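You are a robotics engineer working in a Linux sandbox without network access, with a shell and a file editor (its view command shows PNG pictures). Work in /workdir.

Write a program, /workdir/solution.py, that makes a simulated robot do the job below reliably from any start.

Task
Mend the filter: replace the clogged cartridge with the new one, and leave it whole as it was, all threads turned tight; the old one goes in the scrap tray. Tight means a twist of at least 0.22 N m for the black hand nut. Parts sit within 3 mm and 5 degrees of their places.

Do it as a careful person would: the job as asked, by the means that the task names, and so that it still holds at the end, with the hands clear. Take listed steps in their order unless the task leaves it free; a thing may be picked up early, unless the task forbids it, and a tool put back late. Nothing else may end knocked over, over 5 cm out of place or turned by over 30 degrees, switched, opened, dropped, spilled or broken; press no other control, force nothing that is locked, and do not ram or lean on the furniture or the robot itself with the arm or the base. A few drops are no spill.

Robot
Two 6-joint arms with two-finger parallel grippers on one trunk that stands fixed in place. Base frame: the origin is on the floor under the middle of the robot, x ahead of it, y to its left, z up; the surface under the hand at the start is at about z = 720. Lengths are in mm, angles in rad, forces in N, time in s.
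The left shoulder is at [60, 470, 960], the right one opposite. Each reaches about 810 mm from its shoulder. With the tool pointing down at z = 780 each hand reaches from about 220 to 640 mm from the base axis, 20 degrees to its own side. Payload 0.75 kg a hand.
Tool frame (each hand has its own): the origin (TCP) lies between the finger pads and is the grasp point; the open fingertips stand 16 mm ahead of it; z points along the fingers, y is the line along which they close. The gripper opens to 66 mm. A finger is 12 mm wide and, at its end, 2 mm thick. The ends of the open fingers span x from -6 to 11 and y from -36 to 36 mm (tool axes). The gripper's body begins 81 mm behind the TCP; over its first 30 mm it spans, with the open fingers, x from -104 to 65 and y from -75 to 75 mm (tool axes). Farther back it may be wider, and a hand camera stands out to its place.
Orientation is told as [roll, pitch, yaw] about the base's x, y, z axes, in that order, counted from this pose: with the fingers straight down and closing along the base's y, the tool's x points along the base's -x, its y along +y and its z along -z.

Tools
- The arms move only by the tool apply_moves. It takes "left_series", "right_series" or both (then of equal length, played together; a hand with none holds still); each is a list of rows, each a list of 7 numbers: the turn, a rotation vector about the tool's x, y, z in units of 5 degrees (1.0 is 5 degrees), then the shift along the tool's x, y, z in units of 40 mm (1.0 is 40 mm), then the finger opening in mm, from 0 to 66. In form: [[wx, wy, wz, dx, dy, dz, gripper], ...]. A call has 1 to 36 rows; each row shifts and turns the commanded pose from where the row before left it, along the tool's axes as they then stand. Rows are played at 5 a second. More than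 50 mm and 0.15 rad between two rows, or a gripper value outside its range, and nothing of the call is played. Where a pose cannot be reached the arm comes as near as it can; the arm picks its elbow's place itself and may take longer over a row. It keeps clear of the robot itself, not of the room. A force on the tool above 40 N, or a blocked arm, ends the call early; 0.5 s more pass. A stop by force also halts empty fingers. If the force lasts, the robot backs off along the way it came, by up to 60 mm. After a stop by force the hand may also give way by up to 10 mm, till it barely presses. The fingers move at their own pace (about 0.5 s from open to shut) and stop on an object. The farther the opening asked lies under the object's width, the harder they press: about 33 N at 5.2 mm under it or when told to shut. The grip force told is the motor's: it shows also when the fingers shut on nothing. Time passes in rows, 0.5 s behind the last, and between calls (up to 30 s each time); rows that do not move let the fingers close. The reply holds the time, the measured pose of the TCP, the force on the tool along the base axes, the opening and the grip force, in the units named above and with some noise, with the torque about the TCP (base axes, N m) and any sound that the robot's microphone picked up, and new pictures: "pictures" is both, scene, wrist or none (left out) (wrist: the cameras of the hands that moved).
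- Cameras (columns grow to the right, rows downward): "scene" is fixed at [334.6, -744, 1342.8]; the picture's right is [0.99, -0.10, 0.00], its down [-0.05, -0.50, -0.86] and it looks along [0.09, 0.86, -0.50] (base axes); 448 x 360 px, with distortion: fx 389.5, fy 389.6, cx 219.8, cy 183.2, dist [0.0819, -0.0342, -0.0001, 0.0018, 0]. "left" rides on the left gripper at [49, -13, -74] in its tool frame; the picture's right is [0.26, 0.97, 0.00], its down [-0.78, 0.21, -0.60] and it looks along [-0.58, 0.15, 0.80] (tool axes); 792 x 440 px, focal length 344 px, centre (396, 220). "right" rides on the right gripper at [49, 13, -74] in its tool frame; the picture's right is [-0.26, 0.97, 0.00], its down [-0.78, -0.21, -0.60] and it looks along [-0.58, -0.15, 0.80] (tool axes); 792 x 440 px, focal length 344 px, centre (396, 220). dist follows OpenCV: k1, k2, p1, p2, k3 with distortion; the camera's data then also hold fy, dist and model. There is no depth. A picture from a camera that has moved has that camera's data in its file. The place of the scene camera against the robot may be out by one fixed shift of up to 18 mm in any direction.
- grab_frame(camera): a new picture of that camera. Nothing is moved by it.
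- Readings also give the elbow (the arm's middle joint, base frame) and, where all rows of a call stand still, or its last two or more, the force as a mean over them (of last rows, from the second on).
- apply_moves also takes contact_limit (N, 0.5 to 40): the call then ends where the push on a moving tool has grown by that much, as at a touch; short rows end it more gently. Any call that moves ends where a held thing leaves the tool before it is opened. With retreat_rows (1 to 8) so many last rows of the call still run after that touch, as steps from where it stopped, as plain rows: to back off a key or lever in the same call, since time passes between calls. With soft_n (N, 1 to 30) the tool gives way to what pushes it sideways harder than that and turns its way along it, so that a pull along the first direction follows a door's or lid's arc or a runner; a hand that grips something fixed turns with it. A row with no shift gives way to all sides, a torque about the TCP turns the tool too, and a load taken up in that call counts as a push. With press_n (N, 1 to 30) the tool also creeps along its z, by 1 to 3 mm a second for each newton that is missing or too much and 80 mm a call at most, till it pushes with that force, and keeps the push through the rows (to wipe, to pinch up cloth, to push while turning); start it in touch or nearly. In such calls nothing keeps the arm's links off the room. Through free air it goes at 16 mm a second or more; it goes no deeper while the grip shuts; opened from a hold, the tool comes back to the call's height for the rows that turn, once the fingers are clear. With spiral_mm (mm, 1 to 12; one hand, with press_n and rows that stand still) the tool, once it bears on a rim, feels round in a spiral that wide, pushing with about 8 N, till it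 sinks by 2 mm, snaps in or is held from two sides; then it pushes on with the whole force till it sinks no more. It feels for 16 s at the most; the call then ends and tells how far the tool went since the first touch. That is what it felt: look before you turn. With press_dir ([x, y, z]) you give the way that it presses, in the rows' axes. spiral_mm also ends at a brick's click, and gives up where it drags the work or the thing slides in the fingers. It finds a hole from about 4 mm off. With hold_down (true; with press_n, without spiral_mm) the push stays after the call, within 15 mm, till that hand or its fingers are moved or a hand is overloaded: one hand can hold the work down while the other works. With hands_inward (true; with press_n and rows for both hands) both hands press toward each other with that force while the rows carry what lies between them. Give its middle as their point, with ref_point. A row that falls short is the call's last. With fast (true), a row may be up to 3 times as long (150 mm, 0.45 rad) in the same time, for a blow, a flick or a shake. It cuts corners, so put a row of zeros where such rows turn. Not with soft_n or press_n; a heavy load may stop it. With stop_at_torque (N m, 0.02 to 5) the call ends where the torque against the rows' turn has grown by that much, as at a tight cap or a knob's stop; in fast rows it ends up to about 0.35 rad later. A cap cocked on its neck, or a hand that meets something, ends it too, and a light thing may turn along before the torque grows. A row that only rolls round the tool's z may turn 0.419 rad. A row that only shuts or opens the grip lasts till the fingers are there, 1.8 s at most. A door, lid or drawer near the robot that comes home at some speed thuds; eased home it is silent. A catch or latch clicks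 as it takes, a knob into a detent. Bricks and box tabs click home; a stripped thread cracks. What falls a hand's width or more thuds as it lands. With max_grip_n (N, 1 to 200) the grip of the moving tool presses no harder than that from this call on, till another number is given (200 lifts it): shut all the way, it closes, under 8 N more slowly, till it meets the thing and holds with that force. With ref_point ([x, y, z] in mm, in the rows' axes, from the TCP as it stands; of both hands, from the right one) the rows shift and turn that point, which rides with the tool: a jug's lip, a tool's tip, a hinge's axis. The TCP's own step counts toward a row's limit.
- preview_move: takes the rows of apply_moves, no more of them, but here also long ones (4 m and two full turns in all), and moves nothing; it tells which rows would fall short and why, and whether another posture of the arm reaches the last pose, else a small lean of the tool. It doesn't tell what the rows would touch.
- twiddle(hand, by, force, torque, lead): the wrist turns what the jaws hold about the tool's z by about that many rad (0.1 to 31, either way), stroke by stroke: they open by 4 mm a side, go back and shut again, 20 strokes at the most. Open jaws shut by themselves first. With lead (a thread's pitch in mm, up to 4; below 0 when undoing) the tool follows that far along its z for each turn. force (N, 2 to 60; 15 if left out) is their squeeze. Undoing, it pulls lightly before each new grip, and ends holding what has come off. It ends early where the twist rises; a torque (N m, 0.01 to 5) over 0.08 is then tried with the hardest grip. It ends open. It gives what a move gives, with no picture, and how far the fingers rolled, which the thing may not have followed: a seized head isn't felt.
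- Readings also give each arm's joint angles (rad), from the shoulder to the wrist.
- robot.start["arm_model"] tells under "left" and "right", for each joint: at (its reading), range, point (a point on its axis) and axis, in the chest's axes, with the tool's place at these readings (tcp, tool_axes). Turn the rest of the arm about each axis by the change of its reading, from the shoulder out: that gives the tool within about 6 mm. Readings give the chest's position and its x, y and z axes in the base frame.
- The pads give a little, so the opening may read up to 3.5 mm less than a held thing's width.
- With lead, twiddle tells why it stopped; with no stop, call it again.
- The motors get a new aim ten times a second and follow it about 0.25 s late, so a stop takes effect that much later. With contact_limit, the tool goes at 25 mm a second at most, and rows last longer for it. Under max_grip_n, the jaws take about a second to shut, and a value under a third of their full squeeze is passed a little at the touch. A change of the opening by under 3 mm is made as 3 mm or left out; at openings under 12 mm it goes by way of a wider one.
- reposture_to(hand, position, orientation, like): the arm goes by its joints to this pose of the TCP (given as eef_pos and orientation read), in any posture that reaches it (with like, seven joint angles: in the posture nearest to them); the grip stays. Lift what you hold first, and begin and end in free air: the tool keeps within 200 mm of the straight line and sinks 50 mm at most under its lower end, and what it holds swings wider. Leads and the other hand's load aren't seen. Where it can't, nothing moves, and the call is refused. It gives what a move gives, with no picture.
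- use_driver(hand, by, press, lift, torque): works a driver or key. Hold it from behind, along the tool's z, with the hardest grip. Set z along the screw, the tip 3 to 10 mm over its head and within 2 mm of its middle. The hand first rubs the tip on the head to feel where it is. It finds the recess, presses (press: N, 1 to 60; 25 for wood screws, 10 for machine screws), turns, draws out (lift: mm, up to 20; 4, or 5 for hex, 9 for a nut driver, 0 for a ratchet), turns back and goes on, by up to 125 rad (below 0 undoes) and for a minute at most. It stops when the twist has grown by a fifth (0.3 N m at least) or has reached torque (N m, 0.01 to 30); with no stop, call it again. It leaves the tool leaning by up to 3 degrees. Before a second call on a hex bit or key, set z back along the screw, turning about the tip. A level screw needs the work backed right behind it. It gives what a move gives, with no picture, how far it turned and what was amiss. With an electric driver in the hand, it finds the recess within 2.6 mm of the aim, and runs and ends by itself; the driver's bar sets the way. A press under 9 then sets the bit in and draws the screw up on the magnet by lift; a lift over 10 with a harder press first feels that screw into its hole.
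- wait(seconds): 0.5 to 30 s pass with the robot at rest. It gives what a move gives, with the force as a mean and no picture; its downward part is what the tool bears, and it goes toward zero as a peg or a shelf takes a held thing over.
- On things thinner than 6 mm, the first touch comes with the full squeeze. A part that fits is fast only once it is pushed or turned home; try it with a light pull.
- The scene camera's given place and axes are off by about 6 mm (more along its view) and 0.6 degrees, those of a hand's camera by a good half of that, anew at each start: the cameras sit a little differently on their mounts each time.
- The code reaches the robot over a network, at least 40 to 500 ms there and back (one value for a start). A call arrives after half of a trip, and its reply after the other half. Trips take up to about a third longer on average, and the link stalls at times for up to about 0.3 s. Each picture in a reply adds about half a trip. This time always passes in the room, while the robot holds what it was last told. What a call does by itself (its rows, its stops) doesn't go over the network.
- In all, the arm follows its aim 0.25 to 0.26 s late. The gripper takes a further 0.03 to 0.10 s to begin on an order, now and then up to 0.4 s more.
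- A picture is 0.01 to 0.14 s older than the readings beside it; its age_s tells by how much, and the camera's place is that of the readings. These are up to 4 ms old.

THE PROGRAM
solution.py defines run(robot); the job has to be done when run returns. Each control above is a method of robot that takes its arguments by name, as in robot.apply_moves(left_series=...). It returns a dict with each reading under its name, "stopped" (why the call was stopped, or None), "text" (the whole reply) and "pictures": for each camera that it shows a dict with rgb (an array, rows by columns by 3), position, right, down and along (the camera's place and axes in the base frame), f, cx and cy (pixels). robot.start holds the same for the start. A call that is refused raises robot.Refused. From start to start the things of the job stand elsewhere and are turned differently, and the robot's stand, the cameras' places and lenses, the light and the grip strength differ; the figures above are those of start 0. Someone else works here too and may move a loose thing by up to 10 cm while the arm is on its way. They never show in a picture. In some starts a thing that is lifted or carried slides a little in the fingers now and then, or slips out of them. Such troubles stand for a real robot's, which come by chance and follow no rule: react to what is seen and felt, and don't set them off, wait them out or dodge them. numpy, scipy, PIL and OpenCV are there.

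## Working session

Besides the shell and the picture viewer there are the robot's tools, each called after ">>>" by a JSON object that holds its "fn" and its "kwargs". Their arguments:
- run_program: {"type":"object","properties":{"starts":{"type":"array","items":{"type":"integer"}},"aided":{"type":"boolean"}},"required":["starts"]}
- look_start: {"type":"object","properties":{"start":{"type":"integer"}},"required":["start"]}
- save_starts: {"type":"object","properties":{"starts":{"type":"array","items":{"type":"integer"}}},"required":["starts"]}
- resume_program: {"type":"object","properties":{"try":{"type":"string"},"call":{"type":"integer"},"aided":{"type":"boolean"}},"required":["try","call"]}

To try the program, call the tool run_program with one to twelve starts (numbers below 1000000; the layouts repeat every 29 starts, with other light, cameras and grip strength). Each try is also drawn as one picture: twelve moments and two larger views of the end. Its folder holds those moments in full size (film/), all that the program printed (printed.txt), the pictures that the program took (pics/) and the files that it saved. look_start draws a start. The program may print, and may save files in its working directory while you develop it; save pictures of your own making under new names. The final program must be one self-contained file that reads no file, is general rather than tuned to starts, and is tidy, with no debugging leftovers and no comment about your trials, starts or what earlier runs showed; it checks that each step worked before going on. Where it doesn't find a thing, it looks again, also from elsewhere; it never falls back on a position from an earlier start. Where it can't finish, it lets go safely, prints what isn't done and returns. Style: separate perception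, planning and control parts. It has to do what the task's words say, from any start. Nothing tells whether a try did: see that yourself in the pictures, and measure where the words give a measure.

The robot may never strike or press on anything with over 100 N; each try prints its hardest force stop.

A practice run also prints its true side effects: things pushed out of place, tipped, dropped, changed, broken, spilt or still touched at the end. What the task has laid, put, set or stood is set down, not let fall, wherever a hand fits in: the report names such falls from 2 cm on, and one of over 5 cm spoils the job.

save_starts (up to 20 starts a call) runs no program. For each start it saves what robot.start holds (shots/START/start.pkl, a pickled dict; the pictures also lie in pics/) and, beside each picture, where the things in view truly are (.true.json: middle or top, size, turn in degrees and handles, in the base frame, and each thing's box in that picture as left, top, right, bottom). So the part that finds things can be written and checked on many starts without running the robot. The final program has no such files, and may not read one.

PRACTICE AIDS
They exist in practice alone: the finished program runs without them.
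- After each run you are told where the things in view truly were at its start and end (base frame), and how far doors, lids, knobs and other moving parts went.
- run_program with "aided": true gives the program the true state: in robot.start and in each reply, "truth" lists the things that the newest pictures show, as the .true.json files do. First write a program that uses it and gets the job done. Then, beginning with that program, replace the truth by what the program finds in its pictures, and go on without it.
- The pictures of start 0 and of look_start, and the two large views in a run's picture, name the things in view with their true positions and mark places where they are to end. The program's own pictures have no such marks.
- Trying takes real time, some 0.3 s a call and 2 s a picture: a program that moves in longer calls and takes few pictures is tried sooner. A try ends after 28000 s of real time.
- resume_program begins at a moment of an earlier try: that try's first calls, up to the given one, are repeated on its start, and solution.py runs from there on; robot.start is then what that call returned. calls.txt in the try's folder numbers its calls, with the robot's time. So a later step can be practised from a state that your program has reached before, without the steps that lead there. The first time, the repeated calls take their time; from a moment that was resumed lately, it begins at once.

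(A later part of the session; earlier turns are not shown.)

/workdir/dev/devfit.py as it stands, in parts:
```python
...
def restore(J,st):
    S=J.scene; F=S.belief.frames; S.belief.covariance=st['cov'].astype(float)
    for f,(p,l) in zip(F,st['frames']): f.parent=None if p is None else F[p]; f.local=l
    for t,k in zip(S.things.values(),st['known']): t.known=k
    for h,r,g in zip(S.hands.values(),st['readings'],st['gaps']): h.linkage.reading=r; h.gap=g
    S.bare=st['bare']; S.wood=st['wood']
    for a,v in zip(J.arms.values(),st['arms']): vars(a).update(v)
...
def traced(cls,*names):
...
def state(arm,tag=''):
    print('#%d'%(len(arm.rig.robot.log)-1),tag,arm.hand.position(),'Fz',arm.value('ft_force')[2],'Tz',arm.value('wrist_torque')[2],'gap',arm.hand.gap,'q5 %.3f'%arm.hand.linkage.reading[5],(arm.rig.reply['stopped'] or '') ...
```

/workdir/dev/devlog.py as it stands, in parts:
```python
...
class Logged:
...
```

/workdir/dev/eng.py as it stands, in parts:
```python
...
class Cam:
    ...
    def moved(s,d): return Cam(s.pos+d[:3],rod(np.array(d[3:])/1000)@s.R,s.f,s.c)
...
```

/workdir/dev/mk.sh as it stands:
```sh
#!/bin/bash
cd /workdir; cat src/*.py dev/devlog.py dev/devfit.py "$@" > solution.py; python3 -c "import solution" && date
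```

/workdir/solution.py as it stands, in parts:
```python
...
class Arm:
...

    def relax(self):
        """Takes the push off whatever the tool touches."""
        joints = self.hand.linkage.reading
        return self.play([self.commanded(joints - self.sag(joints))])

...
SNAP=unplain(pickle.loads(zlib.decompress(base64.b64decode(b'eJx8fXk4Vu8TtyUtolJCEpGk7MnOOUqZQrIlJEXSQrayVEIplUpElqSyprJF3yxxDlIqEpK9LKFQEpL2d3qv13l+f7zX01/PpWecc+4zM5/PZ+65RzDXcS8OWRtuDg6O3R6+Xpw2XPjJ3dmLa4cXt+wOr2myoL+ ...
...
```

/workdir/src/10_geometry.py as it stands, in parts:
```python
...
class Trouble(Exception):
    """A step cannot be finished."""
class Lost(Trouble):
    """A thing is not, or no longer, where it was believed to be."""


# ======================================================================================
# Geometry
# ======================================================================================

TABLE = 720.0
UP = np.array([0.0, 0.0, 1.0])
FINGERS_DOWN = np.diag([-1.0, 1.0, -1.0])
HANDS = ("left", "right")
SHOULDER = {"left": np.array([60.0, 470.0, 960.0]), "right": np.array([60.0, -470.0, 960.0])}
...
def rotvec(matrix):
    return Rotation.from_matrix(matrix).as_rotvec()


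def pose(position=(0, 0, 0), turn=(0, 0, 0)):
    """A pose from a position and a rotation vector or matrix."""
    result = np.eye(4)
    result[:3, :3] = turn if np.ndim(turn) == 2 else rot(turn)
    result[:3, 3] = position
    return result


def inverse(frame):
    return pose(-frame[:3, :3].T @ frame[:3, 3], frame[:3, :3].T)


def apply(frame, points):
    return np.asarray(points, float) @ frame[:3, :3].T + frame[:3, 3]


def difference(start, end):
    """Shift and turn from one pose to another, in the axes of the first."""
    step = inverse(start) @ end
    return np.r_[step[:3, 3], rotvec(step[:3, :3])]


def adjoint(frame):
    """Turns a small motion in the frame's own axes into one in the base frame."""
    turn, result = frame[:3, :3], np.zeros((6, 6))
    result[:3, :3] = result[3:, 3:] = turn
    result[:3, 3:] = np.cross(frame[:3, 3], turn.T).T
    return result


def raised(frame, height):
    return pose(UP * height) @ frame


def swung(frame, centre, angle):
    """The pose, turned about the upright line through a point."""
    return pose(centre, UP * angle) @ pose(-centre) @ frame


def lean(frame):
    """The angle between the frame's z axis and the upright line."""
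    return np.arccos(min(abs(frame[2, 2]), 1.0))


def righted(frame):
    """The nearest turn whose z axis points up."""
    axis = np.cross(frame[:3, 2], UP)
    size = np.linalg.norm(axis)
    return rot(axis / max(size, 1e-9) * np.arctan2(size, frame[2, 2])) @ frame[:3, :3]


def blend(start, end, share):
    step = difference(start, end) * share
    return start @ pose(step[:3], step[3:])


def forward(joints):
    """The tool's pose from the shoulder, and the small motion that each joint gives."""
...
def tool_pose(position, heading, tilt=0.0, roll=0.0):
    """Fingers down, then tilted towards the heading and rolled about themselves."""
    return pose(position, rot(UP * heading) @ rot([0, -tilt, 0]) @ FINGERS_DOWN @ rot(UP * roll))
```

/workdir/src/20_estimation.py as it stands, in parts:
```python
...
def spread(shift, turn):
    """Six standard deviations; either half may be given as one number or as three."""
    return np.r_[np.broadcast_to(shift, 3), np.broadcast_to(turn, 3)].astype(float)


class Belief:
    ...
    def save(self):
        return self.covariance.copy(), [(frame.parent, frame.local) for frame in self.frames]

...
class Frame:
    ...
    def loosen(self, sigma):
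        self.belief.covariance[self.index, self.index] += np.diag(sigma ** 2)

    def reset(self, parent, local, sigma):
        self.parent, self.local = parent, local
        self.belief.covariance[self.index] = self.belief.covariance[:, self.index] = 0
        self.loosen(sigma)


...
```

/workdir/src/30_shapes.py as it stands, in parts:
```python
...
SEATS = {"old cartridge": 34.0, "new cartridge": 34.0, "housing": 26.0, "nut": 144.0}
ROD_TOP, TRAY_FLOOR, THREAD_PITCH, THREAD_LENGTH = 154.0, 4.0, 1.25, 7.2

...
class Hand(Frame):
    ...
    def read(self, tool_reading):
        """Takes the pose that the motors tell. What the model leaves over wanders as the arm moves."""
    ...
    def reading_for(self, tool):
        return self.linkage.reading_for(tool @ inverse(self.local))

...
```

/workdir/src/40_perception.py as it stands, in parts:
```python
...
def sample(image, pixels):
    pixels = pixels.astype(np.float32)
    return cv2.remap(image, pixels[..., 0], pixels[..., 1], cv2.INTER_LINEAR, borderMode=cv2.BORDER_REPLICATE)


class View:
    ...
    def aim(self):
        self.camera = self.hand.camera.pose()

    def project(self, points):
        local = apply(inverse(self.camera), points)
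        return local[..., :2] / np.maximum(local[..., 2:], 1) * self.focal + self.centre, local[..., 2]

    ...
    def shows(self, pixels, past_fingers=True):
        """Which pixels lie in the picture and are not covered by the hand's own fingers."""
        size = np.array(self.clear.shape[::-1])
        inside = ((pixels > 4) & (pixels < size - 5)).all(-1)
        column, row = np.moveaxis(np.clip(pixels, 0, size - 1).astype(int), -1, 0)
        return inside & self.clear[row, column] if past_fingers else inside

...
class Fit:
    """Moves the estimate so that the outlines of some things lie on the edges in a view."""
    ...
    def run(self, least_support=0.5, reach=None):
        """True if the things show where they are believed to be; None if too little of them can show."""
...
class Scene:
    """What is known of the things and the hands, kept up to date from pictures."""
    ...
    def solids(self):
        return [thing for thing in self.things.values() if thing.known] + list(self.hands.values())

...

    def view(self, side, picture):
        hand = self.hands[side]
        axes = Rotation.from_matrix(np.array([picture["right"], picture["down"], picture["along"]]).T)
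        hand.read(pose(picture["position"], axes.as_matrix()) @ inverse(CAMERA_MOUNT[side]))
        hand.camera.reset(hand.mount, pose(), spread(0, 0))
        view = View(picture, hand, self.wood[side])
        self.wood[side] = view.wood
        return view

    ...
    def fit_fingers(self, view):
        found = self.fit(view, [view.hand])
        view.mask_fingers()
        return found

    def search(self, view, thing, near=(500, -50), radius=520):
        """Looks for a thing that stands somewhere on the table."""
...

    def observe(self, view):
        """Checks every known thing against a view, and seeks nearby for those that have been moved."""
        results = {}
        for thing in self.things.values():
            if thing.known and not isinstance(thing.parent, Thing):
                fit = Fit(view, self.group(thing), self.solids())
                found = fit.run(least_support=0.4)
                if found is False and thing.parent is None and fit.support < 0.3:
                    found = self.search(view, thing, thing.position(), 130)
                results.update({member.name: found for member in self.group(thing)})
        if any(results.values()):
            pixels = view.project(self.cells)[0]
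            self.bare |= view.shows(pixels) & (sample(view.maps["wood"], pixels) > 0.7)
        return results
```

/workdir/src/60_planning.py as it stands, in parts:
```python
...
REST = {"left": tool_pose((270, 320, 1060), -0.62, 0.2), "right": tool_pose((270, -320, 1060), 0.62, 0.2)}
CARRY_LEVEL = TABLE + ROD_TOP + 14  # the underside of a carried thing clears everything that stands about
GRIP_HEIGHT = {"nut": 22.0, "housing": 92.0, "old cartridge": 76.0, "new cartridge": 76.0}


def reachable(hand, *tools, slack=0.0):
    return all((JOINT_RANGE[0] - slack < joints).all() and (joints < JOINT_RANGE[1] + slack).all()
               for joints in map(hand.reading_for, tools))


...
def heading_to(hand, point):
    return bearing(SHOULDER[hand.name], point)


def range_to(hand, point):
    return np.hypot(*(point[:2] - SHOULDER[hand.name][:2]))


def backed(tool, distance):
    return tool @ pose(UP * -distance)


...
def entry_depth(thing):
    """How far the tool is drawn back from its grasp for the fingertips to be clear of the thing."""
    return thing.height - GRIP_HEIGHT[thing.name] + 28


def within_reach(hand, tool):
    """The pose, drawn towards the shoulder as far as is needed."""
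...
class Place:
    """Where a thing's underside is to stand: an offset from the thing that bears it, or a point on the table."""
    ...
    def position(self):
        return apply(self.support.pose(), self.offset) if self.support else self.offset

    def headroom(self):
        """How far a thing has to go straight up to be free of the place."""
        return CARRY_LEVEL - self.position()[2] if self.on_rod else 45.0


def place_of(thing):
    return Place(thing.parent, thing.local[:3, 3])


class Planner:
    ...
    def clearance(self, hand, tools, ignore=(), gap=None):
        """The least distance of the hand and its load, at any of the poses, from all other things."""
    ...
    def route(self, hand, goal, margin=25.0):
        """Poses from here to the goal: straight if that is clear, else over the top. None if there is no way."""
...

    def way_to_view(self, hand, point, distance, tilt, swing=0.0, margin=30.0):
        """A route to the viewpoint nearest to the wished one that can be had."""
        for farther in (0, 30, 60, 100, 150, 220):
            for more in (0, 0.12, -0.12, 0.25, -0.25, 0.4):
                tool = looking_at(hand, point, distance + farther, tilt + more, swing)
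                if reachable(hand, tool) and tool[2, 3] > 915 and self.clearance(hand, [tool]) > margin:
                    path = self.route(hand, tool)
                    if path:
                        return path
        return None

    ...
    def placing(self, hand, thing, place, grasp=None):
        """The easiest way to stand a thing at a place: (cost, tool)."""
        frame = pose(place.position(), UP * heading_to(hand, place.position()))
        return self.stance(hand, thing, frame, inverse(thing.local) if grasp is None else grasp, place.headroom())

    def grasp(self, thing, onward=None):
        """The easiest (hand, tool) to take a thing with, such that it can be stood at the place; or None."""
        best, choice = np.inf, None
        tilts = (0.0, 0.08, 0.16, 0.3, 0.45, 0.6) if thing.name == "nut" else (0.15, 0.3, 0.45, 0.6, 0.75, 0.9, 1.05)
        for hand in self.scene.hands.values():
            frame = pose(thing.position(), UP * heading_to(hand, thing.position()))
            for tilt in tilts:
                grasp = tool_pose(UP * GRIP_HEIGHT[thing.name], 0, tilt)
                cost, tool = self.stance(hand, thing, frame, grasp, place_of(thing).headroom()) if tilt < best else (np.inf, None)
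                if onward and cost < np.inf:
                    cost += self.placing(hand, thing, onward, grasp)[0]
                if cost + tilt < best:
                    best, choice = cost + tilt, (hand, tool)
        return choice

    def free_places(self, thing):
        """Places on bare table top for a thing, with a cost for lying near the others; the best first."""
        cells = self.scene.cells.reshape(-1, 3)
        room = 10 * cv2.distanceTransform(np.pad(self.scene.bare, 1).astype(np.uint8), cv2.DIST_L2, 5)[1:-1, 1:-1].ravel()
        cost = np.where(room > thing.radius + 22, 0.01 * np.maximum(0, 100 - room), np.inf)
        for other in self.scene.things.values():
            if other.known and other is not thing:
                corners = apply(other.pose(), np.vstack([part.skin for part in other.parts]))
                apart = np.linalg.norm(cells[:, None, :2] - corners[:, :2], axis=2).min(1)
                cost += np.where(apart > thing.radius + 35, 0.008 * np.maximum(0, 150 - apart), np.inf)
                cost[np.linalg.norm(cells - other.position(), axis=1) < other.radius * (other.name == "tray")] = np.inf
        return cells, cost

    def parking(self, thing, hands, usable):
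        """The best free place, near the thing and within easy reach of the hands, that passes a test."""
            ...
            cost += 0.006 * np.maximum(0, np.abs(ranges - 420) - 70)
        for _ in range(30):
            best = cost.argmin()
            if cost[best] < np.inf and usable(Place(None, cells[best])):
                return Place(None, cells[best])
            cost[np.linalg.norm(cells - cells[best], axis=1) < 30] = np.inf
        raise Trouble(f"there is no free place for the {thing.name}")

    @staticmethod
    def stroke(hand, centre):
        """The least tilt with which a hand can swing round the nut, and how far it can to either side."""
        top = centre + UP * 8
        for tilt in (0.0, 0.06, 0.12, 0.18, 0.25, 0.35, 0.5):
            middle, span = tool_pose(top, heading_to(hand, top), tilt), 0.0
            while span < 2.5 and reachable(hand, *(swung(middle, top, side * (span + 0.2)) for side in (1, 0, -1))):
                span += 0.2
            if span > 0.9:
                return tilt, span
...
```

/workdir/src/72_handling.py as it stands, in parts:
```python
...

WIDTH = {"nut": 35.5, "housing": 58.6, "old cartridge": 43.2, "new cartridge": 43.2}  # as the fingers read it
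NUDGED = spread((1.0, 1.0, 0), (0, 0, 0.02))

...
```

```bash
cd /workdir; cp -r src bak/src_1229b
cat > src/50_control.py <<'E'


# ======================================================================================
# Control: soft joints with friction, driven to true poses
# ======================================================================================

def line(start, end, step=25.0, turn=0.12):
    """Poses along a straight way, without its start."""
    change = difference(start, end)
    count = int(max(np.linalg.norm(change[:3]) / step, np.linalg.norm(change[3:]) / turn)) + 1
    return [blend(start, end, (k + 1) / count) for k in range(count)]


def row_poses(start, end):
    """A step, cut into as many rows as the robot needs for it."""
    only_rolls = np.abs(difference(start, end)[:5]).max() < 1e-6
    return line(start, end, 42, 0.415 if only_rolls else 0.148)


class Arm:
    """Sends one arm its rows. The command leads the wanted angles by the joints' sag and friction."""

    SCATTER = np.array([1.0, 2.5, 3.0, 1.2, 3.0, 2.0]) / 1000  # of where a joint comes to rest
    EASING = np.array([0.5, 3.0, 2.5, 0.5, 2.0, 0.0]) / 1000  # so much less friction shows in a short move
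    SAG = np.array([0, 38, 0, 0, 60, 0]) / 1e6  # rad for each mm of lever, under the arm's own weight
    GIVE = np.array([0, 3.1, 2.5, 0, 13, 0]) / 1e6  # the same, for each newton at the tool
    ROLL_STIFFNESS = 9.0  # N m for each rad

    def __init__(self, rig, side):
        self.rig, self.side, self.hand = rig, side, rig.scene.hands[side]
        self.friction = np.array([2.5, 14.0, 6.0, 2.8, 3.8, 2.2]) / 1000
        self.bias = np.zeros(6)
        self.doubt = np.tile(np.diag([1.0, 0.4]), (6, 1, 1))  # of each joint's bias and friction, in scatters
        self.opening = 66.0
        self.command, self.command_known = None, False

    def value(self, name):
        return self.rig.reply[f"{self.side}_{name}"]

    def joints(self):
        return self.hand.linkage.reading

    def tool_reading(self):
        turn = Rotation.from_euler("xyz", self.value("orientation")).as_matrix() @ FINGERS_DOWN
        return pose(self.value("eef_pos"), turn)

    def commanded(self, joints, lead=0.0, push=0.0):
        """The pose to command for the joints to rest at these angles, bearing down with a push."""
        tool, screws = forward(joints)
        levers = -(screws[2] + np.cross(screws[3:].T, apply(tool, UP * -110))[:, 2])
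        sag = levers * (self.SAG - push * self.GIVE) + [0, 0, 0.009, 0, 0, 0] + self.bias
        return pose(SHOULDER[self.side]) @ forward(joints - sag + lead)[0]

    def synchronise(self):
        """Rows count from the commanded pose, which is not told: set it to a known one, without moving."""
        command = self.commanded(self.joints())
        orientation = Rotation.from_matrix(command[:3, :3] @ FINGERS_DOWN).as_euler("xyz")
        try:
            self.rig.call("reposture_to", hand=self.side, position=command[:3, 3].tolist(),
                          orientation=orientation.tolist(), like=list(self.value("joint angles")))
            self.command_known = True
        except self.rig.robot.Refused:
            self.command_known = False
        if self.command_known or self.command is None:
            self.command = command

    def play(self, commands, **options):
        """Plays commanded poses as rows. Returns why the robot stopped early, or None."""
        steps = [step for start, end in zip([self.command] + commands, commands) for step in row_poses(start, end)]
        for first in range(0, len(steps), 36):
            chunk = steps[first:first + 36]
            changes = [difference(start, end) for start, end in zip([self.command] + chunk, chunk)]
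            rows = [np.r_[change[3:] / np.radians(5), change[:3] / 40, self.opening].round(6).tolist()
                    for change in changes]
            stopped = self.rig.call("apply_moves", **{self.side + "_series": rows}, **options)["stopped"]
            self.command = self.commanded(self.joints()) if stopped else chunk[-1]
            self.command_known &= not stopped
            self.rig.check_loads()
            if stopped and "torque" not in stopped:
                raise Trouble(f"the {self.side} arm was stopped: {stopped}")
            if stopped:
                return stopped
        return None

    def drive(self, waypoints, free=True, push=0.0, strained=False, **options):
        """Takes the joints through sets of angles, one in each row; then takes their strain off, unless it is to stay.

        A move through free air teaches the arm's model.
        """
        start = joints = self.joints()
        strain, commands = np.zeros(6), []
        for wanted in [start] * (2 if push else 0) + waypoints:
            strain = np.clip(strain + (wanted - joints) / 0.0012, -1, 1)
            joints, way = wanted, np.trunc(strain)
            way[1] = way[1] or np.sign(push)
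            friction = np.maximum(self.friction - self.EASING * np.exp(-np.abs(joints - start) / 0.015), 0)
            commands.append(self.commanded(joints, way * friction, push))
        stopped = self.play(commands + commands[-1:] * 2 + ([] if strained else [self.commanded(joints)]), **options)
        if free and not stopped:
            self.learn(self.joints() - joints, way)
        return stopped

    def learn(self, missed, way):
        """Recursive least squares for the bias and the friction of each joint that has just moved."""
        self.command_known &= bool((np.abs(missed) < 6 * self.SCATTER).all())
        missed = np.clip(missed, -3 * self.SCATTER, 3 * self.SCATTER)
        for joint in np.flatnonzero(way):
            row, doubt = np.array([1.0, -way[joint]]), self.doubt[joint] + np.diag([0.025, 0.001])
            gain = doubt @ row / (1 + row @ doubt @ row)
            self.doubt[joint] = doubt - np.outer(gain, row @ doubt)
            self.bias[joint] += gain[0] * missed[joint]
            self.friction[joint] = max(self.friction[joint] + gain[1] * missed[joint], 0.001)

    def follow(self, path, **options):
        """Moves the true tool through the poses."""
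        if not reachable(self.hand, *path, slack=0.08):
            raise Trouble(f"a pose is out of the {self.side} arm's reach")
        return self.drive([self.hand.reading_for(tool) for tool in path], **options)

    def move(self, tool, step=25.0, **options):
        return self.follow(line(self.hand.pose(), tool, step), **options)

    def roll(self, angle, pace, **options):
        """Turns the last joint alone, by about so much in each row."""
        angles = np.linspace(0, angle, int(abs(angle) / pace) + 2)[1:]
        return self.drive([self.joints() + np.eye(6)[5] * part for part in angles], **options)

    def error(self, tool, point=(0, 0, 0)):
        """How far a point of the tool is from where it would be at the given pose."""
        return apply(self.hand.pose(), point) - apply(tool, point)

    def settle(self, tool, sideways=1.2, upright=2.5, point=(0, 0, 0), tries=5):
        """Nudges a point of the tool to within tolerance, with as few joints as will do. Returns whether it is."""
        scale = np.array([sideways, sideways, upright, 0.015, 0.015, 0.04])
        for attempt in range(tries + 1):
            now = self.hand.pose()
            miss = np.r_[-self.error(tool, point), rotvec(tool[:3, :3] @ now[:3, :3].T)] / scale
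            settled = np.hypot(*miss[:2]) < 1 and np.abs(miss).max() < 1
            if settled or attempt == tries:
                return settled
            motions = adjoint(pose(-apply(now, point))) @ self.hand.linkage.motions() / scale[:, None]
            for joints in ([0], [0, 4], [0, 1, 4], [0, 1, 2, 3, 4, 5]):
                step = np.eye(6)[:, joints] @ np.linalg.lstsq(motions[:, joints], miss, rcond=None)[0]
                if (np.abs(motions @ step - miss) < [0.4, 0.4, 0.8, 0.8, 0.8, 0.8]).all():
                    break
            self.drive([self.joints() + step])

    def press(self, force):
        """Bears straight down for a moment. Returns how far the tool has sunk."""
        before = self.hand.position()[2]
        self.drive([self.joints()], free=False, push=force)
        return before - self.hand.position()[2]

    def lower(self, tool, step=4.5):
        """Goes down to a pose in short steps. Returns whether something has stopped the tool above it."""
        for _ in range(40):
            height = self.error(tool)[2]
            if height < 3:
                return False
            self.follow([raised(tool, height - step)], free=False)
            if height - self.error(tool)[2] < 0.5 * step and self.press(8) < 3:
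                break
        return True

    def twist(self):
        """The torque with which the wrist turns the tool about its own axis, as the motors tell it."""
        return -self.tool_reading()[:3, 2] @ self.value("wrist_torque")

    def fingers(self, opening):
        self.opening = float(opening)
        self.play([self.commanded(self.joints())] * 2)
        return self.hand.gap


class Rig:
    """The robot: passes calls on and feeds their readings and pictures to the scene."""

    def __init__(self, robot):
        self.robot, self.scene, self.reply = robot, Scene(), robot.start
        self.arms = {side: Arm(self, side) for side in HANDS}
        self.take(robot.start)

    def take(self, reply):
        self.reply = reply
        for arm in self.arms.values():
            arm.hand.read(arm.tool_reading())
            arm.hand.gap = float(arm.value("finger_gap"))

    def call(self, name, **arguments):
        self.take(getattr(self.robot, name)(**arguments))
        return self.reply

    def check_loads(self):
        for arm in self.arms.values():
            load = self.scene.load(arm.hand)
            if load and arm.hand.gap < WIDTH[load.name] - 12:
                self.scene.forget(load)
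                raise Lost(load, "has slipped out of the fingers")

    def view(self, arm):
        return self.scene.view(arm.side, self.robot.grab_frame(camera=arm.side)["pictures"][arm.side])
E
python3 - <<'E'
import re
def sub(f,a,b):
    s=open(f).read(); assert a in s,(f,a); open(f,'w').write(s.replace(a,b))
sub('/workdir/src/10_geometry.py','''    """A thing is not, or no longer, where it was believed to be."""
''','''    """A thing is not, or no longer, where it was believed to be."""

    def __init__(self, thing, how):
        super().__init__(f"the {thing.name} {how}")
        self.thing = thing
''')
sub('/workdir/src/30_shapes.py','''ROD_TOP, TRAY''','''WIDTH = {"nut": 35.5, "housing": 58.6, "old cartridge": 43.2, "new cartridge": 43.2}  # as the fingers read it
ROD_TOP, TRAY''')
f='/workdir/src/40_perception.py'
sub(f,'''    def view(self, side, picture):''','''    def load(self, hand):
        return next((thing for thing in self.things.values() if thing.parent is hand), None)

    def forget(self, thing):
        """Keeps of a thing's place only that it is likely to be on the table nearby."""
        thing.reset(None, pose(np.r_[thing.position()[:2], TABLE]), spread(0, 0))
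        for member in self.group(thing):
            member.known = False

    def view(self, side, picture):''')
s=open(f).read(); i=s.index('    def observe(self, view):')
s=s[:i]+'''    def check(self, view, thing):
        """Fits a thing where it is believed to be or, if it fits better there, to where it has slid or been moved."""
        group, before = self.group(thing), self.belief.save()
        fit = Fit(view, group, self.solids())
        found = fit.run(least_support=0.4)
        if found is None or found and fit.support > 0.62:
            return found
        after = self.belief.save()
        self.belief.restore(before)
        thing.loosen(spread(5, 0.08) if thing.parent else self.ON_TABLE * spread(10, 0.1))
        if self.fit(view, group, least_support=max(0.6, fit.support + 0.12)):
            return True
        self.belief.restore(after)
        view.aim()
        return found or (thing.parent is None and fit.support < 0.3 and self.search(view, thing, thing.position(), 130))

    def observe(self, view):
        """Checks every known thing against a view. Returns those that showed."""
        seen = []
        for thing in self.things.values():
            if thing.known and not isinstance(thing.parent, Thing) and self.check(view, thing):
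                seen += self.group(thing)
        if seen:
            pixels = view.project(self.cells)[0]
            self.bare |= view.shows(pixels) & (sample(view.maps["wood"], pixels) > 0.7)
        return seen
'''
open(f,'w').write(s)
E
grep -n "max_grip" -r src; grep -n "fingers 0" runs/014*/printed.txt | head -3; python3 - <<'E'
import pickle
L=pickle.load(open('/workdir/runs/018_start25/log.pkl','rb'))
for i in (10,85,203,208): print(i,L[i][1].get('max_grip_n'),L[i][2]['clock']-[l[2]['clock'] for l in L[:i] if 'clock' in l[2]][-1])
E
```

```text
10 200 1.3000000000000682
85 200 2.2000000000000455
203 200 1.400000000000091
208 200 1.400000000000091
```

```bash
cd /workdir; python3 - <<'E'
def sub(f,a,b):
    s=open(f).read(); assert a in s,(f,a); open(f,'w').write(s.replace(a,b))
f='/workdir/src/50_control.py'
sub(f,'''        self.play([self.commanded(self.joints())] * 2)
        return''','''        self.play([self.command] * 2)
        return''')
sub(f,'''    def twist(self):''','''    def relax(self):
        self.play([self.commanded(self.joints())])

    def twist(self):''')
f='/workdir/src/60_planning.py'
s=open(f).read(); i=s.index('    def grasp(self, thing, onward=None):'); j=s.index('    def free_places(self')
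s=s[:i]+'''    def grasp(self, thing, place, onward=None):
        """The easiest (hand, tool) to take a thing from a place with, such that it can be stood at another; or None."""
        best, choice = np.inf, None
        for tilt in GRIP_TILTS[thing.name == "nut"]:
            grasp = tool_pose(UP * GRIP_HEIGHT[thing.name], 0, tilt)
            for hand in self.scene.hands.values() if tilt < best else ():
                cost, tool = self.placing(hand, thing, place, grasp)
                if onward and cost < np.inf:
                    cost += self.placing(hand, thing, onward, grasp)[0]
                if cost + tilt < best:
                    best, choice = cost + tilt, (hand, tool)
        return choice

'''+s[j:]
i=s.index('    @staticmethod\n    def stroke(')
s=s[:i]+'''    # ---- turning the nut ----

    @staticmethod
    def span(hand, tool, centre, side):
        """How far a hand can swing from a pose about the upright line through a point, to one side."""
        angle, roll = 0.0, hand.reading_for(tool)[5]
        while abs(angle) < 5.1:
            ahead = swung(tool, centre, angle + side * 0.1)
            if not reachable(hand, ahead, raised(ahead, 3)) or abs(hand.reading_for(ahead)[5] - roll) > 1:
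                break
            angle, roll = angle + side * 0.1, hand.reading_for(ahead)[5]
        return angle

    def stroke(self, hand, centre):
        """The least tilt with which a hand can swing round the nut, and how far it can to either side."""
        for tilt in (0.0, 0.06, 0.12, 0.18, 0.25, 0.35, 0.5):
            middle = tool_pose(centre, heading_to(hand, centre), tilt)
            span = min(2.6, *(abs(self.span(hand, middle, centre, side)) for side in (1, -1)))
            if span > 0.9:
                return tilt, span
        return None
'''
s=s.replace('''"new cartridge": 76.0}
''','''"new cartridge": 76.0}
GRIP_TILTS = {True: (0.0, 0.08, 0.16, 0.3, 0.45, 0.6), False: (0.15, 0.3, 0.45, 0.6, 0.75, 0.9, 1.05)}  # nut, or not
''')
open(f,'w').write(s)
E
cat > src/70_job.py <<'E'


# ======================================================================================
# The job, part 1: moving about and looking
# ======================================================================================

SURVEY_POINTS = [(430, -40), (560, -200), (560, 170), (380, -240), (380, 170), (520, -400), (650, -30)]


class Looking:
    def __init__(self, robot):
        self.rig = Rig(robot)
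        self.scene, self.arms = self.rig.scene, self.rig.arms
        self.planner = Planner(self.scene)
        self.base, self.housing, self.nut, self.old, self.new, self.tray = self.scene.things.values()

    def other(self, arm):
        return self.arms["left" if arm.side == "right" else "right"]

    def nearest(self, point):
        return sorted(self.arms.values(), key=lambda arm: range_to(arm.hand, point))

    def go(self, arm, path):
        if path is None:
            raise Trouble(f"the {arm.side} hand has no free way")
        if not arm.command_known:
            arm.synchronise()
        arm.follow(path)

    def travel(self, arm, goal):
        if np.linalg.norm(difference(arm.hand.pose(), goal) * spread(1, 100)) > 3:
            self.go(arm, self.planner.route(arm.hand, goal))

    def rest(self, arm):
        if np.linalg.norm(arm.error(REST[arm.side])) > 30:
            self.travel(arm, REST[arm.side])

    def look(self, arm, seek=()):
        """Takes a picture. Returns the things that showed where they are now believed to be."""
        view = self.rig.view(arm)
        if arm.hand.gap > 62:
            self.scene.fit_fingers(view)
        seen = self.scene.observe(view)
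        for thing in seek:
            if not thing.known and self.scene.search(view, thing):
                seen += self.scene.group(thing)
        return seen

    def look_at(self, arm, point, distance, tilt, swing=0.0, seek=()):
        path = self.planner.way_to_view(arm.hand, np.array(point, float), distance, tilt, swing)
        if path is None:
            return []
        self.go(arm, path)
        return self.look(arm, seek)

    def find(self, things, first=()):
        """Looks over the table, with either hand and from several sides, until all the things are known."""
        for swing in (0.0, 0.5, -0.5):
            for x, y in [*first, *SURVEY_POINTS]:
                if all(thing.known for thing in things):
                    return
                point = np.array([x, y, TABLE + 40])
                arm = min(self.nearest(point), key=lambda one: self.scene.load(one.hand) is not None)
                self.rest(self.other(arm))
                self.look_at(arm, point, 450, 0.05, swing, things)
        missing = [thing.name for thing in things if not thing.known]
        if missing:
            raise Trouble("the " + " and the ".join(missing) + " cannot be found")

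    def survey(self):
        """Finds the things, then shows each arm the filter from several sides to learn that arm's errors."""
        wanted = (self.base, self.tray, self.new)
        for arm in self.arms.values():
            arm.synchronise()
            self.look(arm, wanted)
        for arm in self.arms.values():
            arm.move(REST[arm.side])
        self.find(wanted)
        for arm in self.nearest(self.base.position())[::-1]:
            self.rest(self.other(arm))
            for distance, tilt, swing in ((380, 0.35, 0), (300, 0.0, 0.6), (300, 0.0, -0.6), (290, -0.15, 0)):
                self.look_at(arm, self.base.position() + UP * 80, distance, tilt, swing)
E
cat > src/72_handling.py <<'E'


# ======================================================================================
# The job, part 2: taking things and standing them somewhere
# ======================================================================================

NUDGED = spread((1.0, 1.0, 0), (0, 0, 0.02))
SIDE_STEPS = np.array([(0, 0), (0, 0), (2, 0), (-2, 0), (0, 2), (0, -2), (3, 3), (-3, 3), (-3, -3), (3, -3)])

# The stretches of its way down the rod, in heights above its seat, on which a part can catch.
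NARROWS = {"new cartridge": ((130, 106), (26, -12)), "housing": ((134, 92), (24, -12)), "nut": ((10, -12),)}


class Handling(Looking):
    def watch(self, arm, point):
        """Has the other hand look at what this one does."""
        return self.look_at(self.other(arm), point, 330, 0.42)

    def holder(self, thing):
        return self.arms[thing.parent.name] if isinstance(thing.parent, Hand) else None

    # ---- taking ----

    def approach(self, arm, thing, tool):
        """Brings the open fingers round a thing, checking on the way. False if the thing has moved meanwhile."""
        planned, entry = thing.position(), entry_depth(thing)

        def aim(back):
            return backed(pose(thing.position() - planned) @ tool, back)

        self.rest(self.other(arm))
        arm.command_known = False
        for back in (entry + 65, entry):
            self.travel(arm, within_reach(arm.hand, aim(back)))
            if thing not in self.look(arm):
                raise Lost(self.scene.root(thing), "is not seen")
            if np.linalg.norm(thing.position() - planned) > 12:
                return False
        arm.settle(aim(entry - 2), 1.3, 4)
        arm.move(aim(entry - 24), 10)
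        if not arm.settle(aim(entry - 24), 2, 4, tries=3):
            raise Trouble(f"the fingers do not go round the {thing.name}")
        arm.move(aim(0), 10)
        if not arm.settle(aim(0), 1.3, 2.5, tries=3) and np.linalg.norm(arm.error(aim(0))) > 4:
            raise Trouble(f"the fingers do not get down to their grip on the {thing.name}")
        return True

    def reach(self, thing, choose):
        """Brings a hand round a thing, in the grasp that choose() gives for where it stands. Returns the arm."""
        for _ in range(4):
            choice = choose()
            if choice is None:
                raise Trouble(f"the {thing.name} cannot be reached")
            if self.approach(self.arms[choice[0].name], thing, choice[1]):
                return self.arms[choice[0].name]
        raise Lost(self.scene.root(thing), "does not stay in its place")

    def grip(self, arm, thing):
        if abs(arm.fingers(0) - WIDTH[thing.name]) > 3.5:
            raise Lost(self.scene.root(thing), f"is not where the fingers sought the {thing.name}")

    def lift(self, arm, thing):
        """Draws a gripped thing straight out of its place; or, if the filter would come along, leaves it there."""
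        place, start, standing, foot = place_of(thing), arm.hand.pose(), thing.local, self.base.position()
        held = inverse(start) @ thing.pose()
        held[1, 3] -= apply(held, UP * GRIP_HEIGHT[thing.name])[1]  # the pads have centred it
        thing.reset(arm.hand, held, spread(1.0, (0.015, 0.015, 0.03)))
        for height in (10, 22) if place.on_rod else ():
            arm.move(raised(start, height), 4, free=False)
            self.base.loosen(NUDGED)
            seen = self.base in self.look(self.other(arm))
            risen = arm.error(start)[2]
            if risen < height - (8 if seen else 5) or np.linalg.norm(self.base.position() - foot) > 4:
                arm.move(start, 4, free=False)
                thing.reset(self.base, standing, spread(0.5, (0.002, 0.002, 0.05)))
                return False
        arm.move(raised(start, place.headroom()), 15)
        self.look(arm)
        return True

    def take(self, thing, onward=None):
        """Takes a thing; if that can be, in a grasp with which it can be stood at the place. Returns the arm."""
        def choose():
            return self.planner.grasp(thing, place_of(thing), onward) or self.planner.grasp(thing, place_of(thing))

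        arm = self.reach(thing, choose)
        if thing.parent is self.base:
            self.watch(arm, thing.position() + UP * 60)
        self.grip(arm, thing)
        if not self.lift(arm, thing):
            raise Trouble(f"the {thing.name} does not come off")
        return arm

    def fetch(self, thing, place):
        """Gets a thing into a hand that can stand it at the place, by way of the table if need be."""
        for _ in range(3):
            arm = self.holder(thing) or self.take(thing, place)
            if self.planner.placing(arm.hand, thing, place)[1] is not None:
                return arm
            self.park(arm, thing, place)
        raise Trouble(f"the place for the {thing.name} cannot be reached")

    # ---- standing ----

    def standing(self, thing, place, height=0.0, aside=(0, 0)):
        """The tool pose, turned least from the present one, at which the held thing is upright over the place."""
        return pose(place.position() + np.r_[aside, height], righted(thing.pose())) @ inverse(thing.local)

    def carry(self, arm, thing, place):
        """Carries a held thing to above a place, and makes sure that the place is still there."""
        for _ in range(4):
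            planned, tool = place.position(), self.planner.placing(arm.hand, thing, place)[1]
            if tool is None:
                raise Trouble(f"the place for the {thing.name} cannot be reached")
            self.rest(self.other(arm))
            self.go(arm, self.planner.way_over(arm.hand, thing, raised(tool, CARRY_LEVEL - planned[2])))
            seen = self.look(arm)
            if place.on_rod or place.support and place.support not in seen:
                seen += self.watch(arm, planned + UP * (100 if place.on_rod else 30))
            if place.support and place.support not in seen:
                raise Lost(place.support, "is not seen")
            if np.linalg.norm(place.position() - planned) < 10:
                return
        raise Lost(place.support, "does not stay in its place")

    def line_up(self, arm, thing, place, height, aside):
        """Holds a thing upright at a height over its place on the rod, as both cameras see it."""
        arm.move(self.standing(thing, place, height, aside), 12)
        for _ in range(4):
            thing.loosen(spread(0.4, 0.004))
            if self.base not in self.look(arm) + self.look(self.other(arm)):
                raise Lost(self.base, "is not seen")
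            tool, foot = self.standing(thing, place, height, aside), thing.local[:3, 3]
            far = np.hypot(*arm.error(tool, foot)[:2]) > 2.5 or lean(thing.pose()) > 0.03
            if arm.settle(tool, 0.9, 2.5, foot) and not far:
                return

    def height_over(self, arm, thing, place):
        """How far a held thing is above its place on the rod, as the other hand sees it."""
        thing.loosen(spread((0.5, 0.5, 2.0), 0.004))
        self.base.loosen(NUDGED)
        self.look(arm)
        self.look(self.other(arm))
        return thing.position()[2] - place.position()[2]

    def mount(self, arm, thing, place):
        """Lets a held thing down the rod until it bears on its place; where it catches, tries a little to each side."""
        for top, bottom in NARROWS[thing.name]:
            for aside in SIDE_STEPS:
                self.line_up(arm, thing, place, top, aside)
                stopped = arm.lower(self.standing(thing, place, bottom, aside), 9 if bottom > 0 else 4.5)
                if not stopped and bottom > 0 or stopped and abs(self.height_over(arm, thing, place)) < 2:
                    break
            else:
                raise Trouble(f"the {thing.name} does not go home")

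    def set_down(self, arm, thing, place):
        """Lets a held thing down until the table or the tray bears it."""
        arm.move(self.standing(thing, place, 45))
        self.look(arm)
        arm.move(self.standing(thing, place, 7), 10)
        if not arm.lower(self.standing(thing, place, -20)) or thing.position()[2] - place.position()[2] > 14:
            raise Trouble(f"the {thing.name} does not come to stand")

    def leave(self, arm, thing, place):
        """From now on a held thing is reckoned as standing at the place."""
        frame = pose(np.r_[thing.position()[:2], place.position()[2]], righted(thing.pose()))
        local = inverse(place.support.pose()) @ frame if place.support else frame
        thing.reset(place.support, local, spread((1, 1, 0.5) if place.on_rod else (2, 2, 0), (0, 0, 0.05)))

    def let_go(self, arm, thing):
        """Opens the fingers, draws them off a thing and checks that it has stayed."""
        arm.relax()
        arm.fingers(66)
        arm.move(within_reach(arm.hand, backed(arm.hand.pose(), entry_depth(thing) + 6)), 15)
        if thing not in self.look(arm):
            raise Lost(self.scene.root(thing), "is not seen")

    def put(self, arm, thing, place):
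        self.carry(arm, thing, place)
        (self.mount if place.on_rod else self.set_down)(arm, thing, place)
        self.leave(arm, thing, place)
        self.let_go(arm, thing)

    def park(self, arm, thing, onward=None):
        """Stands a held thing on a free spot of the table, from which it can be brought to the onward place."""
        def usable(spot):
            return self.planner.placing(arm.hand, thing, spot)[0] < 1.2 and self.planner.grasp(thing, spot, onward)

        hands = {arm.hand, self.nearest(onward.position())[0].hand if onward else arm.hand}
        self.put(arm, thing, self.planner.parking(thing, hands, usable))
E
cat > src/74_threading.py <<'E'


# ======================================================================================
# The job, part 3: undoing the nut and doing it up
# ======================================================================================

LEAD = THREAD_PITCH / (2 * np.pi)
TIGHT = 0.38  # N m at the wrist: 0.22 are asked for, and the wrist's friction and noise take up to 0.1
SEAT_STIFFNESS = 1.3  # N m for each rad, at the most, once the nut bears on the housing


class Threading(Handling):
    """Angles are counted about the upright line: positive ones undo the nut."""

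    def nut_height(self):
        return self.nut.local[2, 3] - SEATS["nut"]

    def nut_centre(self):
        return self.nut.position() + UP * GRIP_HEIGHT["nut"]

    def stroke_pose(self, hand, tilt, angle):
        centre = self.nut_centre()
        return swung(tool_pose(centre, heading_to(hand, centre), tilt), centre, angle)

    def stroke_angle(self, arm):
        across = self.stroke_pose(arm.hand, 0, 0)[:3, :3].T @ arm.hand.pose()[:3, 1]
        return np.arctan2(across[0], across[1])

    def reach_nut(self):
        def choose():
            hand = self.nearest(self.nut_centre())[0].hand
            stroke = self.planner.stroke(hand, self.nut_centre())
            return stroke and (hand, self.stroke_pose(hand, stroke[0], 0))

        arm = self.reach(self.nut, choose)
        self.watch(arm, self.base.position() + UP * 110)
        return arm

    def swing(self, arm, angle, pace=0.41, **options):
        """Turns the hand about the rod. Returns how far it went and whether it was stopped."""
        start, tool = self.stroke_angle(arm), arm.hand.pose()
        if lean(tool) < 0.035:
            stopped = arm.roll(-angle, pace, free=False, **options)
        else:
            angles = np.linspace(0, angle, int(abs(angle) / min(pace, 0.13)) + 2)[1:]
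            stopped = arm.follow([swung(tool, self.nut_centre(), part) for part in angles], free=False, **options)
        return self.stroke_angle(arm) - start, bool(stopped)

    def turn_nut(self, arm, angle, **options):
        """Swings the gripping hand, and takes it that the nut has followed."""
        turned, stopped = self.swing(arm, angle, **options)
        rise = np.clip(turned * LEAD, min(0.0, -self.nut_height()), max(0.0, THREAD_LENGTH - self.nut_height()))
        self.nut.local = pose(UP * rise) @ self.nut.local @ pose(turn=UP * turned)
        self.nut.loosen(spread((0.1, 0.1, 0.05 + 0.04 * abs(turned)), (0, 0, 0.03)))
        self.base.loosen(NUDGED)
        return turned, stopped

    def regrip(self, arm, side):
        """Takes a new grip on the nut at one end of the swing. Returns how far it is to the other end."""
        arm.fingers(52)
        if not arm.command_known:
            arm.synchronise()
        stroke = self.planner.stroke(arm.hand, self.nut_centre())
        if stroke is None:
            raise Trouble("the nut cannot be turned from here")
        tilt, span = stroke
        if abs(lean(arm.hand.pose()) - tilt) > 0.025:
            arm.move(self.stroke_pose(arm.hand, tilt, self.stroke_angle(arm)))
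        self.swing(arm, side * span - self.stroke_angle(arm))
        if self.nut not in self.look(arm):
            raise Lost(self.base, "is not seen")
        arm.settle(self.stroke_pose(arm.hand, tilt, side * span), 1.0, 2.0)
        self.grip(arm, self.nut)
        return 2 * span

    def base_spin(self, arm, before):
        """By how much the base has turned from a pose, as the other hand sees it."""
        self.base.loosen(spread((3, 3, 0), (0, 0, 0.15)))
        self.look(self.other(arm))
        return difference(before, self.base.pose())[5]

    def break_loose(self, arm):
        """Starts the nut, bearing down on it so that the base does not spin instead."""
        for push in (8, 14, 22):
            self.regrip(arm, -1)
            before = self.base.pose()
            self.turn_nut(arm, 0.4, pace=0.08, push=push)
            spin = self.base_spin(arm, before)
            if spin < 0.15:
                return
            self.turn_nut(arm, -spin, pace=0.08)
            self.base_spin(arm, before)
        raise Trouble("the nut does not come loose")

    def undo(self):
        """Turns the nut off its thread and lifts it. Returns the arm."""
        arm = self.reach_nut()
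        self.break_loose(arm)
        left = (THREAD_LENGTH - self.nut_height()) / LEAD + 2.5
        for _ in range(45):
            stroke = self.regrip(arm, -1)
            # An odd stroke comes first, so that the nut leaves the thread in the middle of a whole one.
            left -= self.turn_nut(arm, left % stroke if left > stroke and left % stroke > 0.5 else stroke)[0]
            if left < 0.6:
                if self.lift(arm, self.nut):
                    return arm
                left = stroke
        raise Trouble("the nut does not come off")

    def start_thread(self):
        """Sets the nut on the rod and turns it until it has taken the thread. Returns the arm."""
        place = Place(self.base, UP * (SEATS["nut"] + THREAD_LENGTH))
        arm = self.fetch(self.nut, place)
        self.carry(arm, self.nut, place)
        self.swing(arm, self.planner.span(arm.hand, arm.hand.pose(), self.nut_centre(), 1) - 0.2)
        self.mount(arm, self.nut, place)
        self.leave(arm, self.nut, place)
        angle = self.planner.span(arm.hand, arm.hand.pose(), self.nut_centre(), -1)
        self.turn_nut(arm, angle, push=4, stop_at_torque=0.2)
        return arm

    def run_down(self, arm):
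        """Turns the nut until it meets resistance: briskly while it is high, slowly over the last turn."""
        for _ in range(45):
            left = self.regrip(arm, 1)
            brisk = min(left, (self.nut_height() - 1.0) / LEAD)
            if brisk > 0.5:
                turned, stopped = self.turn_nut(arm, -brisk, push=4, stop_at_torque=0.15)
                left += turned
                if stopped:
                    return
            if left > 0.3 and self.turn_nut(arm, -left, pace=0.12, push=6, stop_at_torque=0.12)[1]:
                return
        raise Trouble("the nut does not run down")

    def tighten(self, arm):
        """Winds the nut on in short steps until the wrist holds the twist wanted. False if it turns on freely."""
        self.regrip(arm, 1)
        twist, total = 0.0, 0.0
        for _ in range(20):
            angle = twist / arm.ROLL_STIFFNESS + np.clip((TIGHT + 0.03 - twist) / SEAT_STIFFNESS, 0.04, 0.15)
            turned = -self.turn_nut(arm, -angle, pace=0.05, push=9, strained=True)[0]
            twist, total = (-arm.twist() + (angle - turned) * arm.ROLL_STIFFNESS) / 2, total + turned
            if twist >= TIGHT or total > 1.2:
                break
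        arm.relax()
        return twist >= TIGHT

    def do_up(self, arm):
        for _ in range(4):
            self.run_down(arm)
            before = self.base.pose()
            tight = self.tighten(arm)
            self.base_spin(arm, before)
            if tight:
                return
        raise Trouble("the nut does not come tight")
E
cat > src/80_main.py <<'E'


# ======================================================================================
# The job, part 4: the steps in their order, and what to do when one fails
# ======================================================================================

class Job(Threading):
    def seat(self, thing):
        return Place(self.base, UP * SEATS[thing.name])

    def bring(self, thing, place):
        if thing.parent is not place.support:
            self.put(self.fetch(thing, place), thing, place)

    def remove_nut(self):
        if self.nut.parent:
            self.park(self.holder(self.nut) or self.undo(), self.nut, self.seat(self.nut))

    def remove_housing(self):
        if self.housing.parent:
            self.park(self.holder(self.housing) or self.take(self.housing), self.housing, self.seat(self.housing))

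    def scrap_old(self):
        self.bring(self.old, Place(self.tray, UP * TRAY_FLOOR))

    def fit_new(self):
        self.bring(self.new, self.seat(self.new))

    def fit_housing(self):
        self.bring(self.housing, self.seat(self.housing))

    def fit_nut(self):
        arm = self.reach_nut() if self.nut.parent is self.base else self.start_thread()
        self.do_up(arm)
        self.let_go(arm, self.nut)
        if self.nut_height() > 2:
            raise Trouble("the nut is tight before it is down")

    def clear_hands(self):
        for arm in self.arms.values():
            self.rest(arm)

    def withdraw(self, arm):
        """Gets a hand out from among the things, with what it holds."""
        arm.synchronise()
        load, tool = self.scene.load(arm.hand), arm.hand.pose()
        if load:
            arm.move(within_reach(arm.hand, raised(tool, max(0.0, CARRY_LEVEL - load.position()[2]))), 15)
        else:
            arm.fingers(66)
            if tool[2, 3] < CARRY_LEVEL + 40:
                arm.move(within_reach(arm.hand, backed(tool, 70)), 15)

    def recover(self, trouble):
        """Gets the hands clear and finds again what is lost."""
        for arm in self.arms.values():
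            self.withdraw(arm)
        if isinstance(trouble, Lost) and not self.holder(trouble.thing):
            self.scene.forget(trouble.thing)
        lost = [thing for thing in self.scene.things.values() if not thing.known and thing.parent is None]
        self.find(lost, [thing.position()[:2] for thing in lost if thing.position().any()])

    def attempt(self, step):
        """Does a step; each one can be begun again from wherever it has failed."""
        trouble = None
        for _ in range(5):
            try:
                if trouble:
                    self.recover(trouble)
                return step()
            except (Trouble, self.rig.robot.Refused) as error:
                print(f"Trouble: {error}")
                trouble = error
        raise trouble

    def give_up(self):
        """Stands what is held on the table, lets go and gets the hands clear."""
        for arm in self.arms.values():
            try:
                self.withdraw(arm)
                if self.scene.load(arm.hand):
                    self.park(arm, self.scene.load(arm.hand))
                self.rest(arm)
            except (Trouble, self.rig.robot.Refused) as error:
                print(f"The {arm.side} hand could not get clear: {error}")

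    def mend(self):
        steps = [("find the parts", self.survey), ("take the nut off", self.remove_nut),
                 ("take the housing off", self.remove_housing), ("put the old cartridge in the tray", self.scrap_old),
                 ("put the new cartridge in", self.fit_new), ("put the housing on", self.fit_housing),
                 ("do the nut up tight", self.fit_nut), ("get the hands clear", self.clear_hands)]
        for index, (_, step) in enumerate(steps):
            try:
                self.attempt(step)
            except (Trouble, self.rig.robot.Refused):
                self.give_up()
                print("Not done: " + "; ".join(name for name, _ in steps[index:]) + ".")
                return
        print("The filter is mended.")


def run(robot):
    Job(robot).mend()
E
python3 - <<'E'
def sub(f,a,b):
    s=open(f).read(); assert a in s,(f,a); open(f,'w').write(s.replace(a,b))
sub('/workdir/src/40_perception.py','''    def load(self, hand):''','''    def root(self, thing):
        """What a thing stands on or in; the thing itself if that is the table."""
        return thing.parent if isinstance(thing.parent, Thing) else thing

    def load(self, hand):''')
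sub('/workdir/src/60_planning.py','''    def way_to_view(''','''    def way_over(self, hand, load, goal):
        """A route to the goal on which a load is first raised to the carrying level, and above it if that can be."""
        start = hand.pose()
        start_high = within_reach(hand, raised(start, max(0.0, CARRY_LEVEL - load.position()[2])))
        for extra in (25, 12, 0):
            corners = [start, raised(start_high, extra), raised(goal, extra), goal]
            path = [tool for a, b in zip(corners, corners[1:]) for tool in line(a, b)]
            if reachable(hand, *path, slack=0.05) and self.clearance(hand, path[len(line(*corners[:2])):]) > 9:
                return path
        return self.route(hand, goal)

    def way_to_view(''')
E
cat > dev/full.py <<'E'
traced(Handling,'approach','lift','take','carry','line_up','mount','set_down','let_go','park','height_over')
traced(Threading,'undo','break_loose','start_thread','run_down','tighten','turn_nut','base_spin')
traced(Job,'recover','give_up')
traced(Arm,'lower','press','fingers')
_tw=Arm.twist
def _twist(s):
    r=_tw(s); state(s,'twist %.2f'%r); return r
Arm.twist=_twist
_st=Arm.settle
def _settle(s,tool,*a,**k):
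    n=len(s.rig.robot.log); r=_st(s,tool,*a,**k); n=len(s.rig.robot.log)-n
    SET.append(n)
    if not r: print('   settle failed',n,s.error(tool))
    return r
Arm.settle=_settle; SET=[]
def run(robot):
    robot=Logged(robot)
    try:
        J=Job(robot)
        if 'SNAP' in globals(): restore(J,SNAP); resumed(J)
        else: J.mend()
        print('settles',np.bincount(SET),'calls',len(robot.log),'t',J.rig.reply['clock'])
        for a in J.arms.values(): print(a.side,'friction',a.friction*1e3,'bias',a.bias*1e3)
    except Exception: traceback.print_exc()
    finally: robot.save()
E
dev/mk.sh dev/full.py
```

```text
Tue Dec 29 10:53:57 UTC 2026
```

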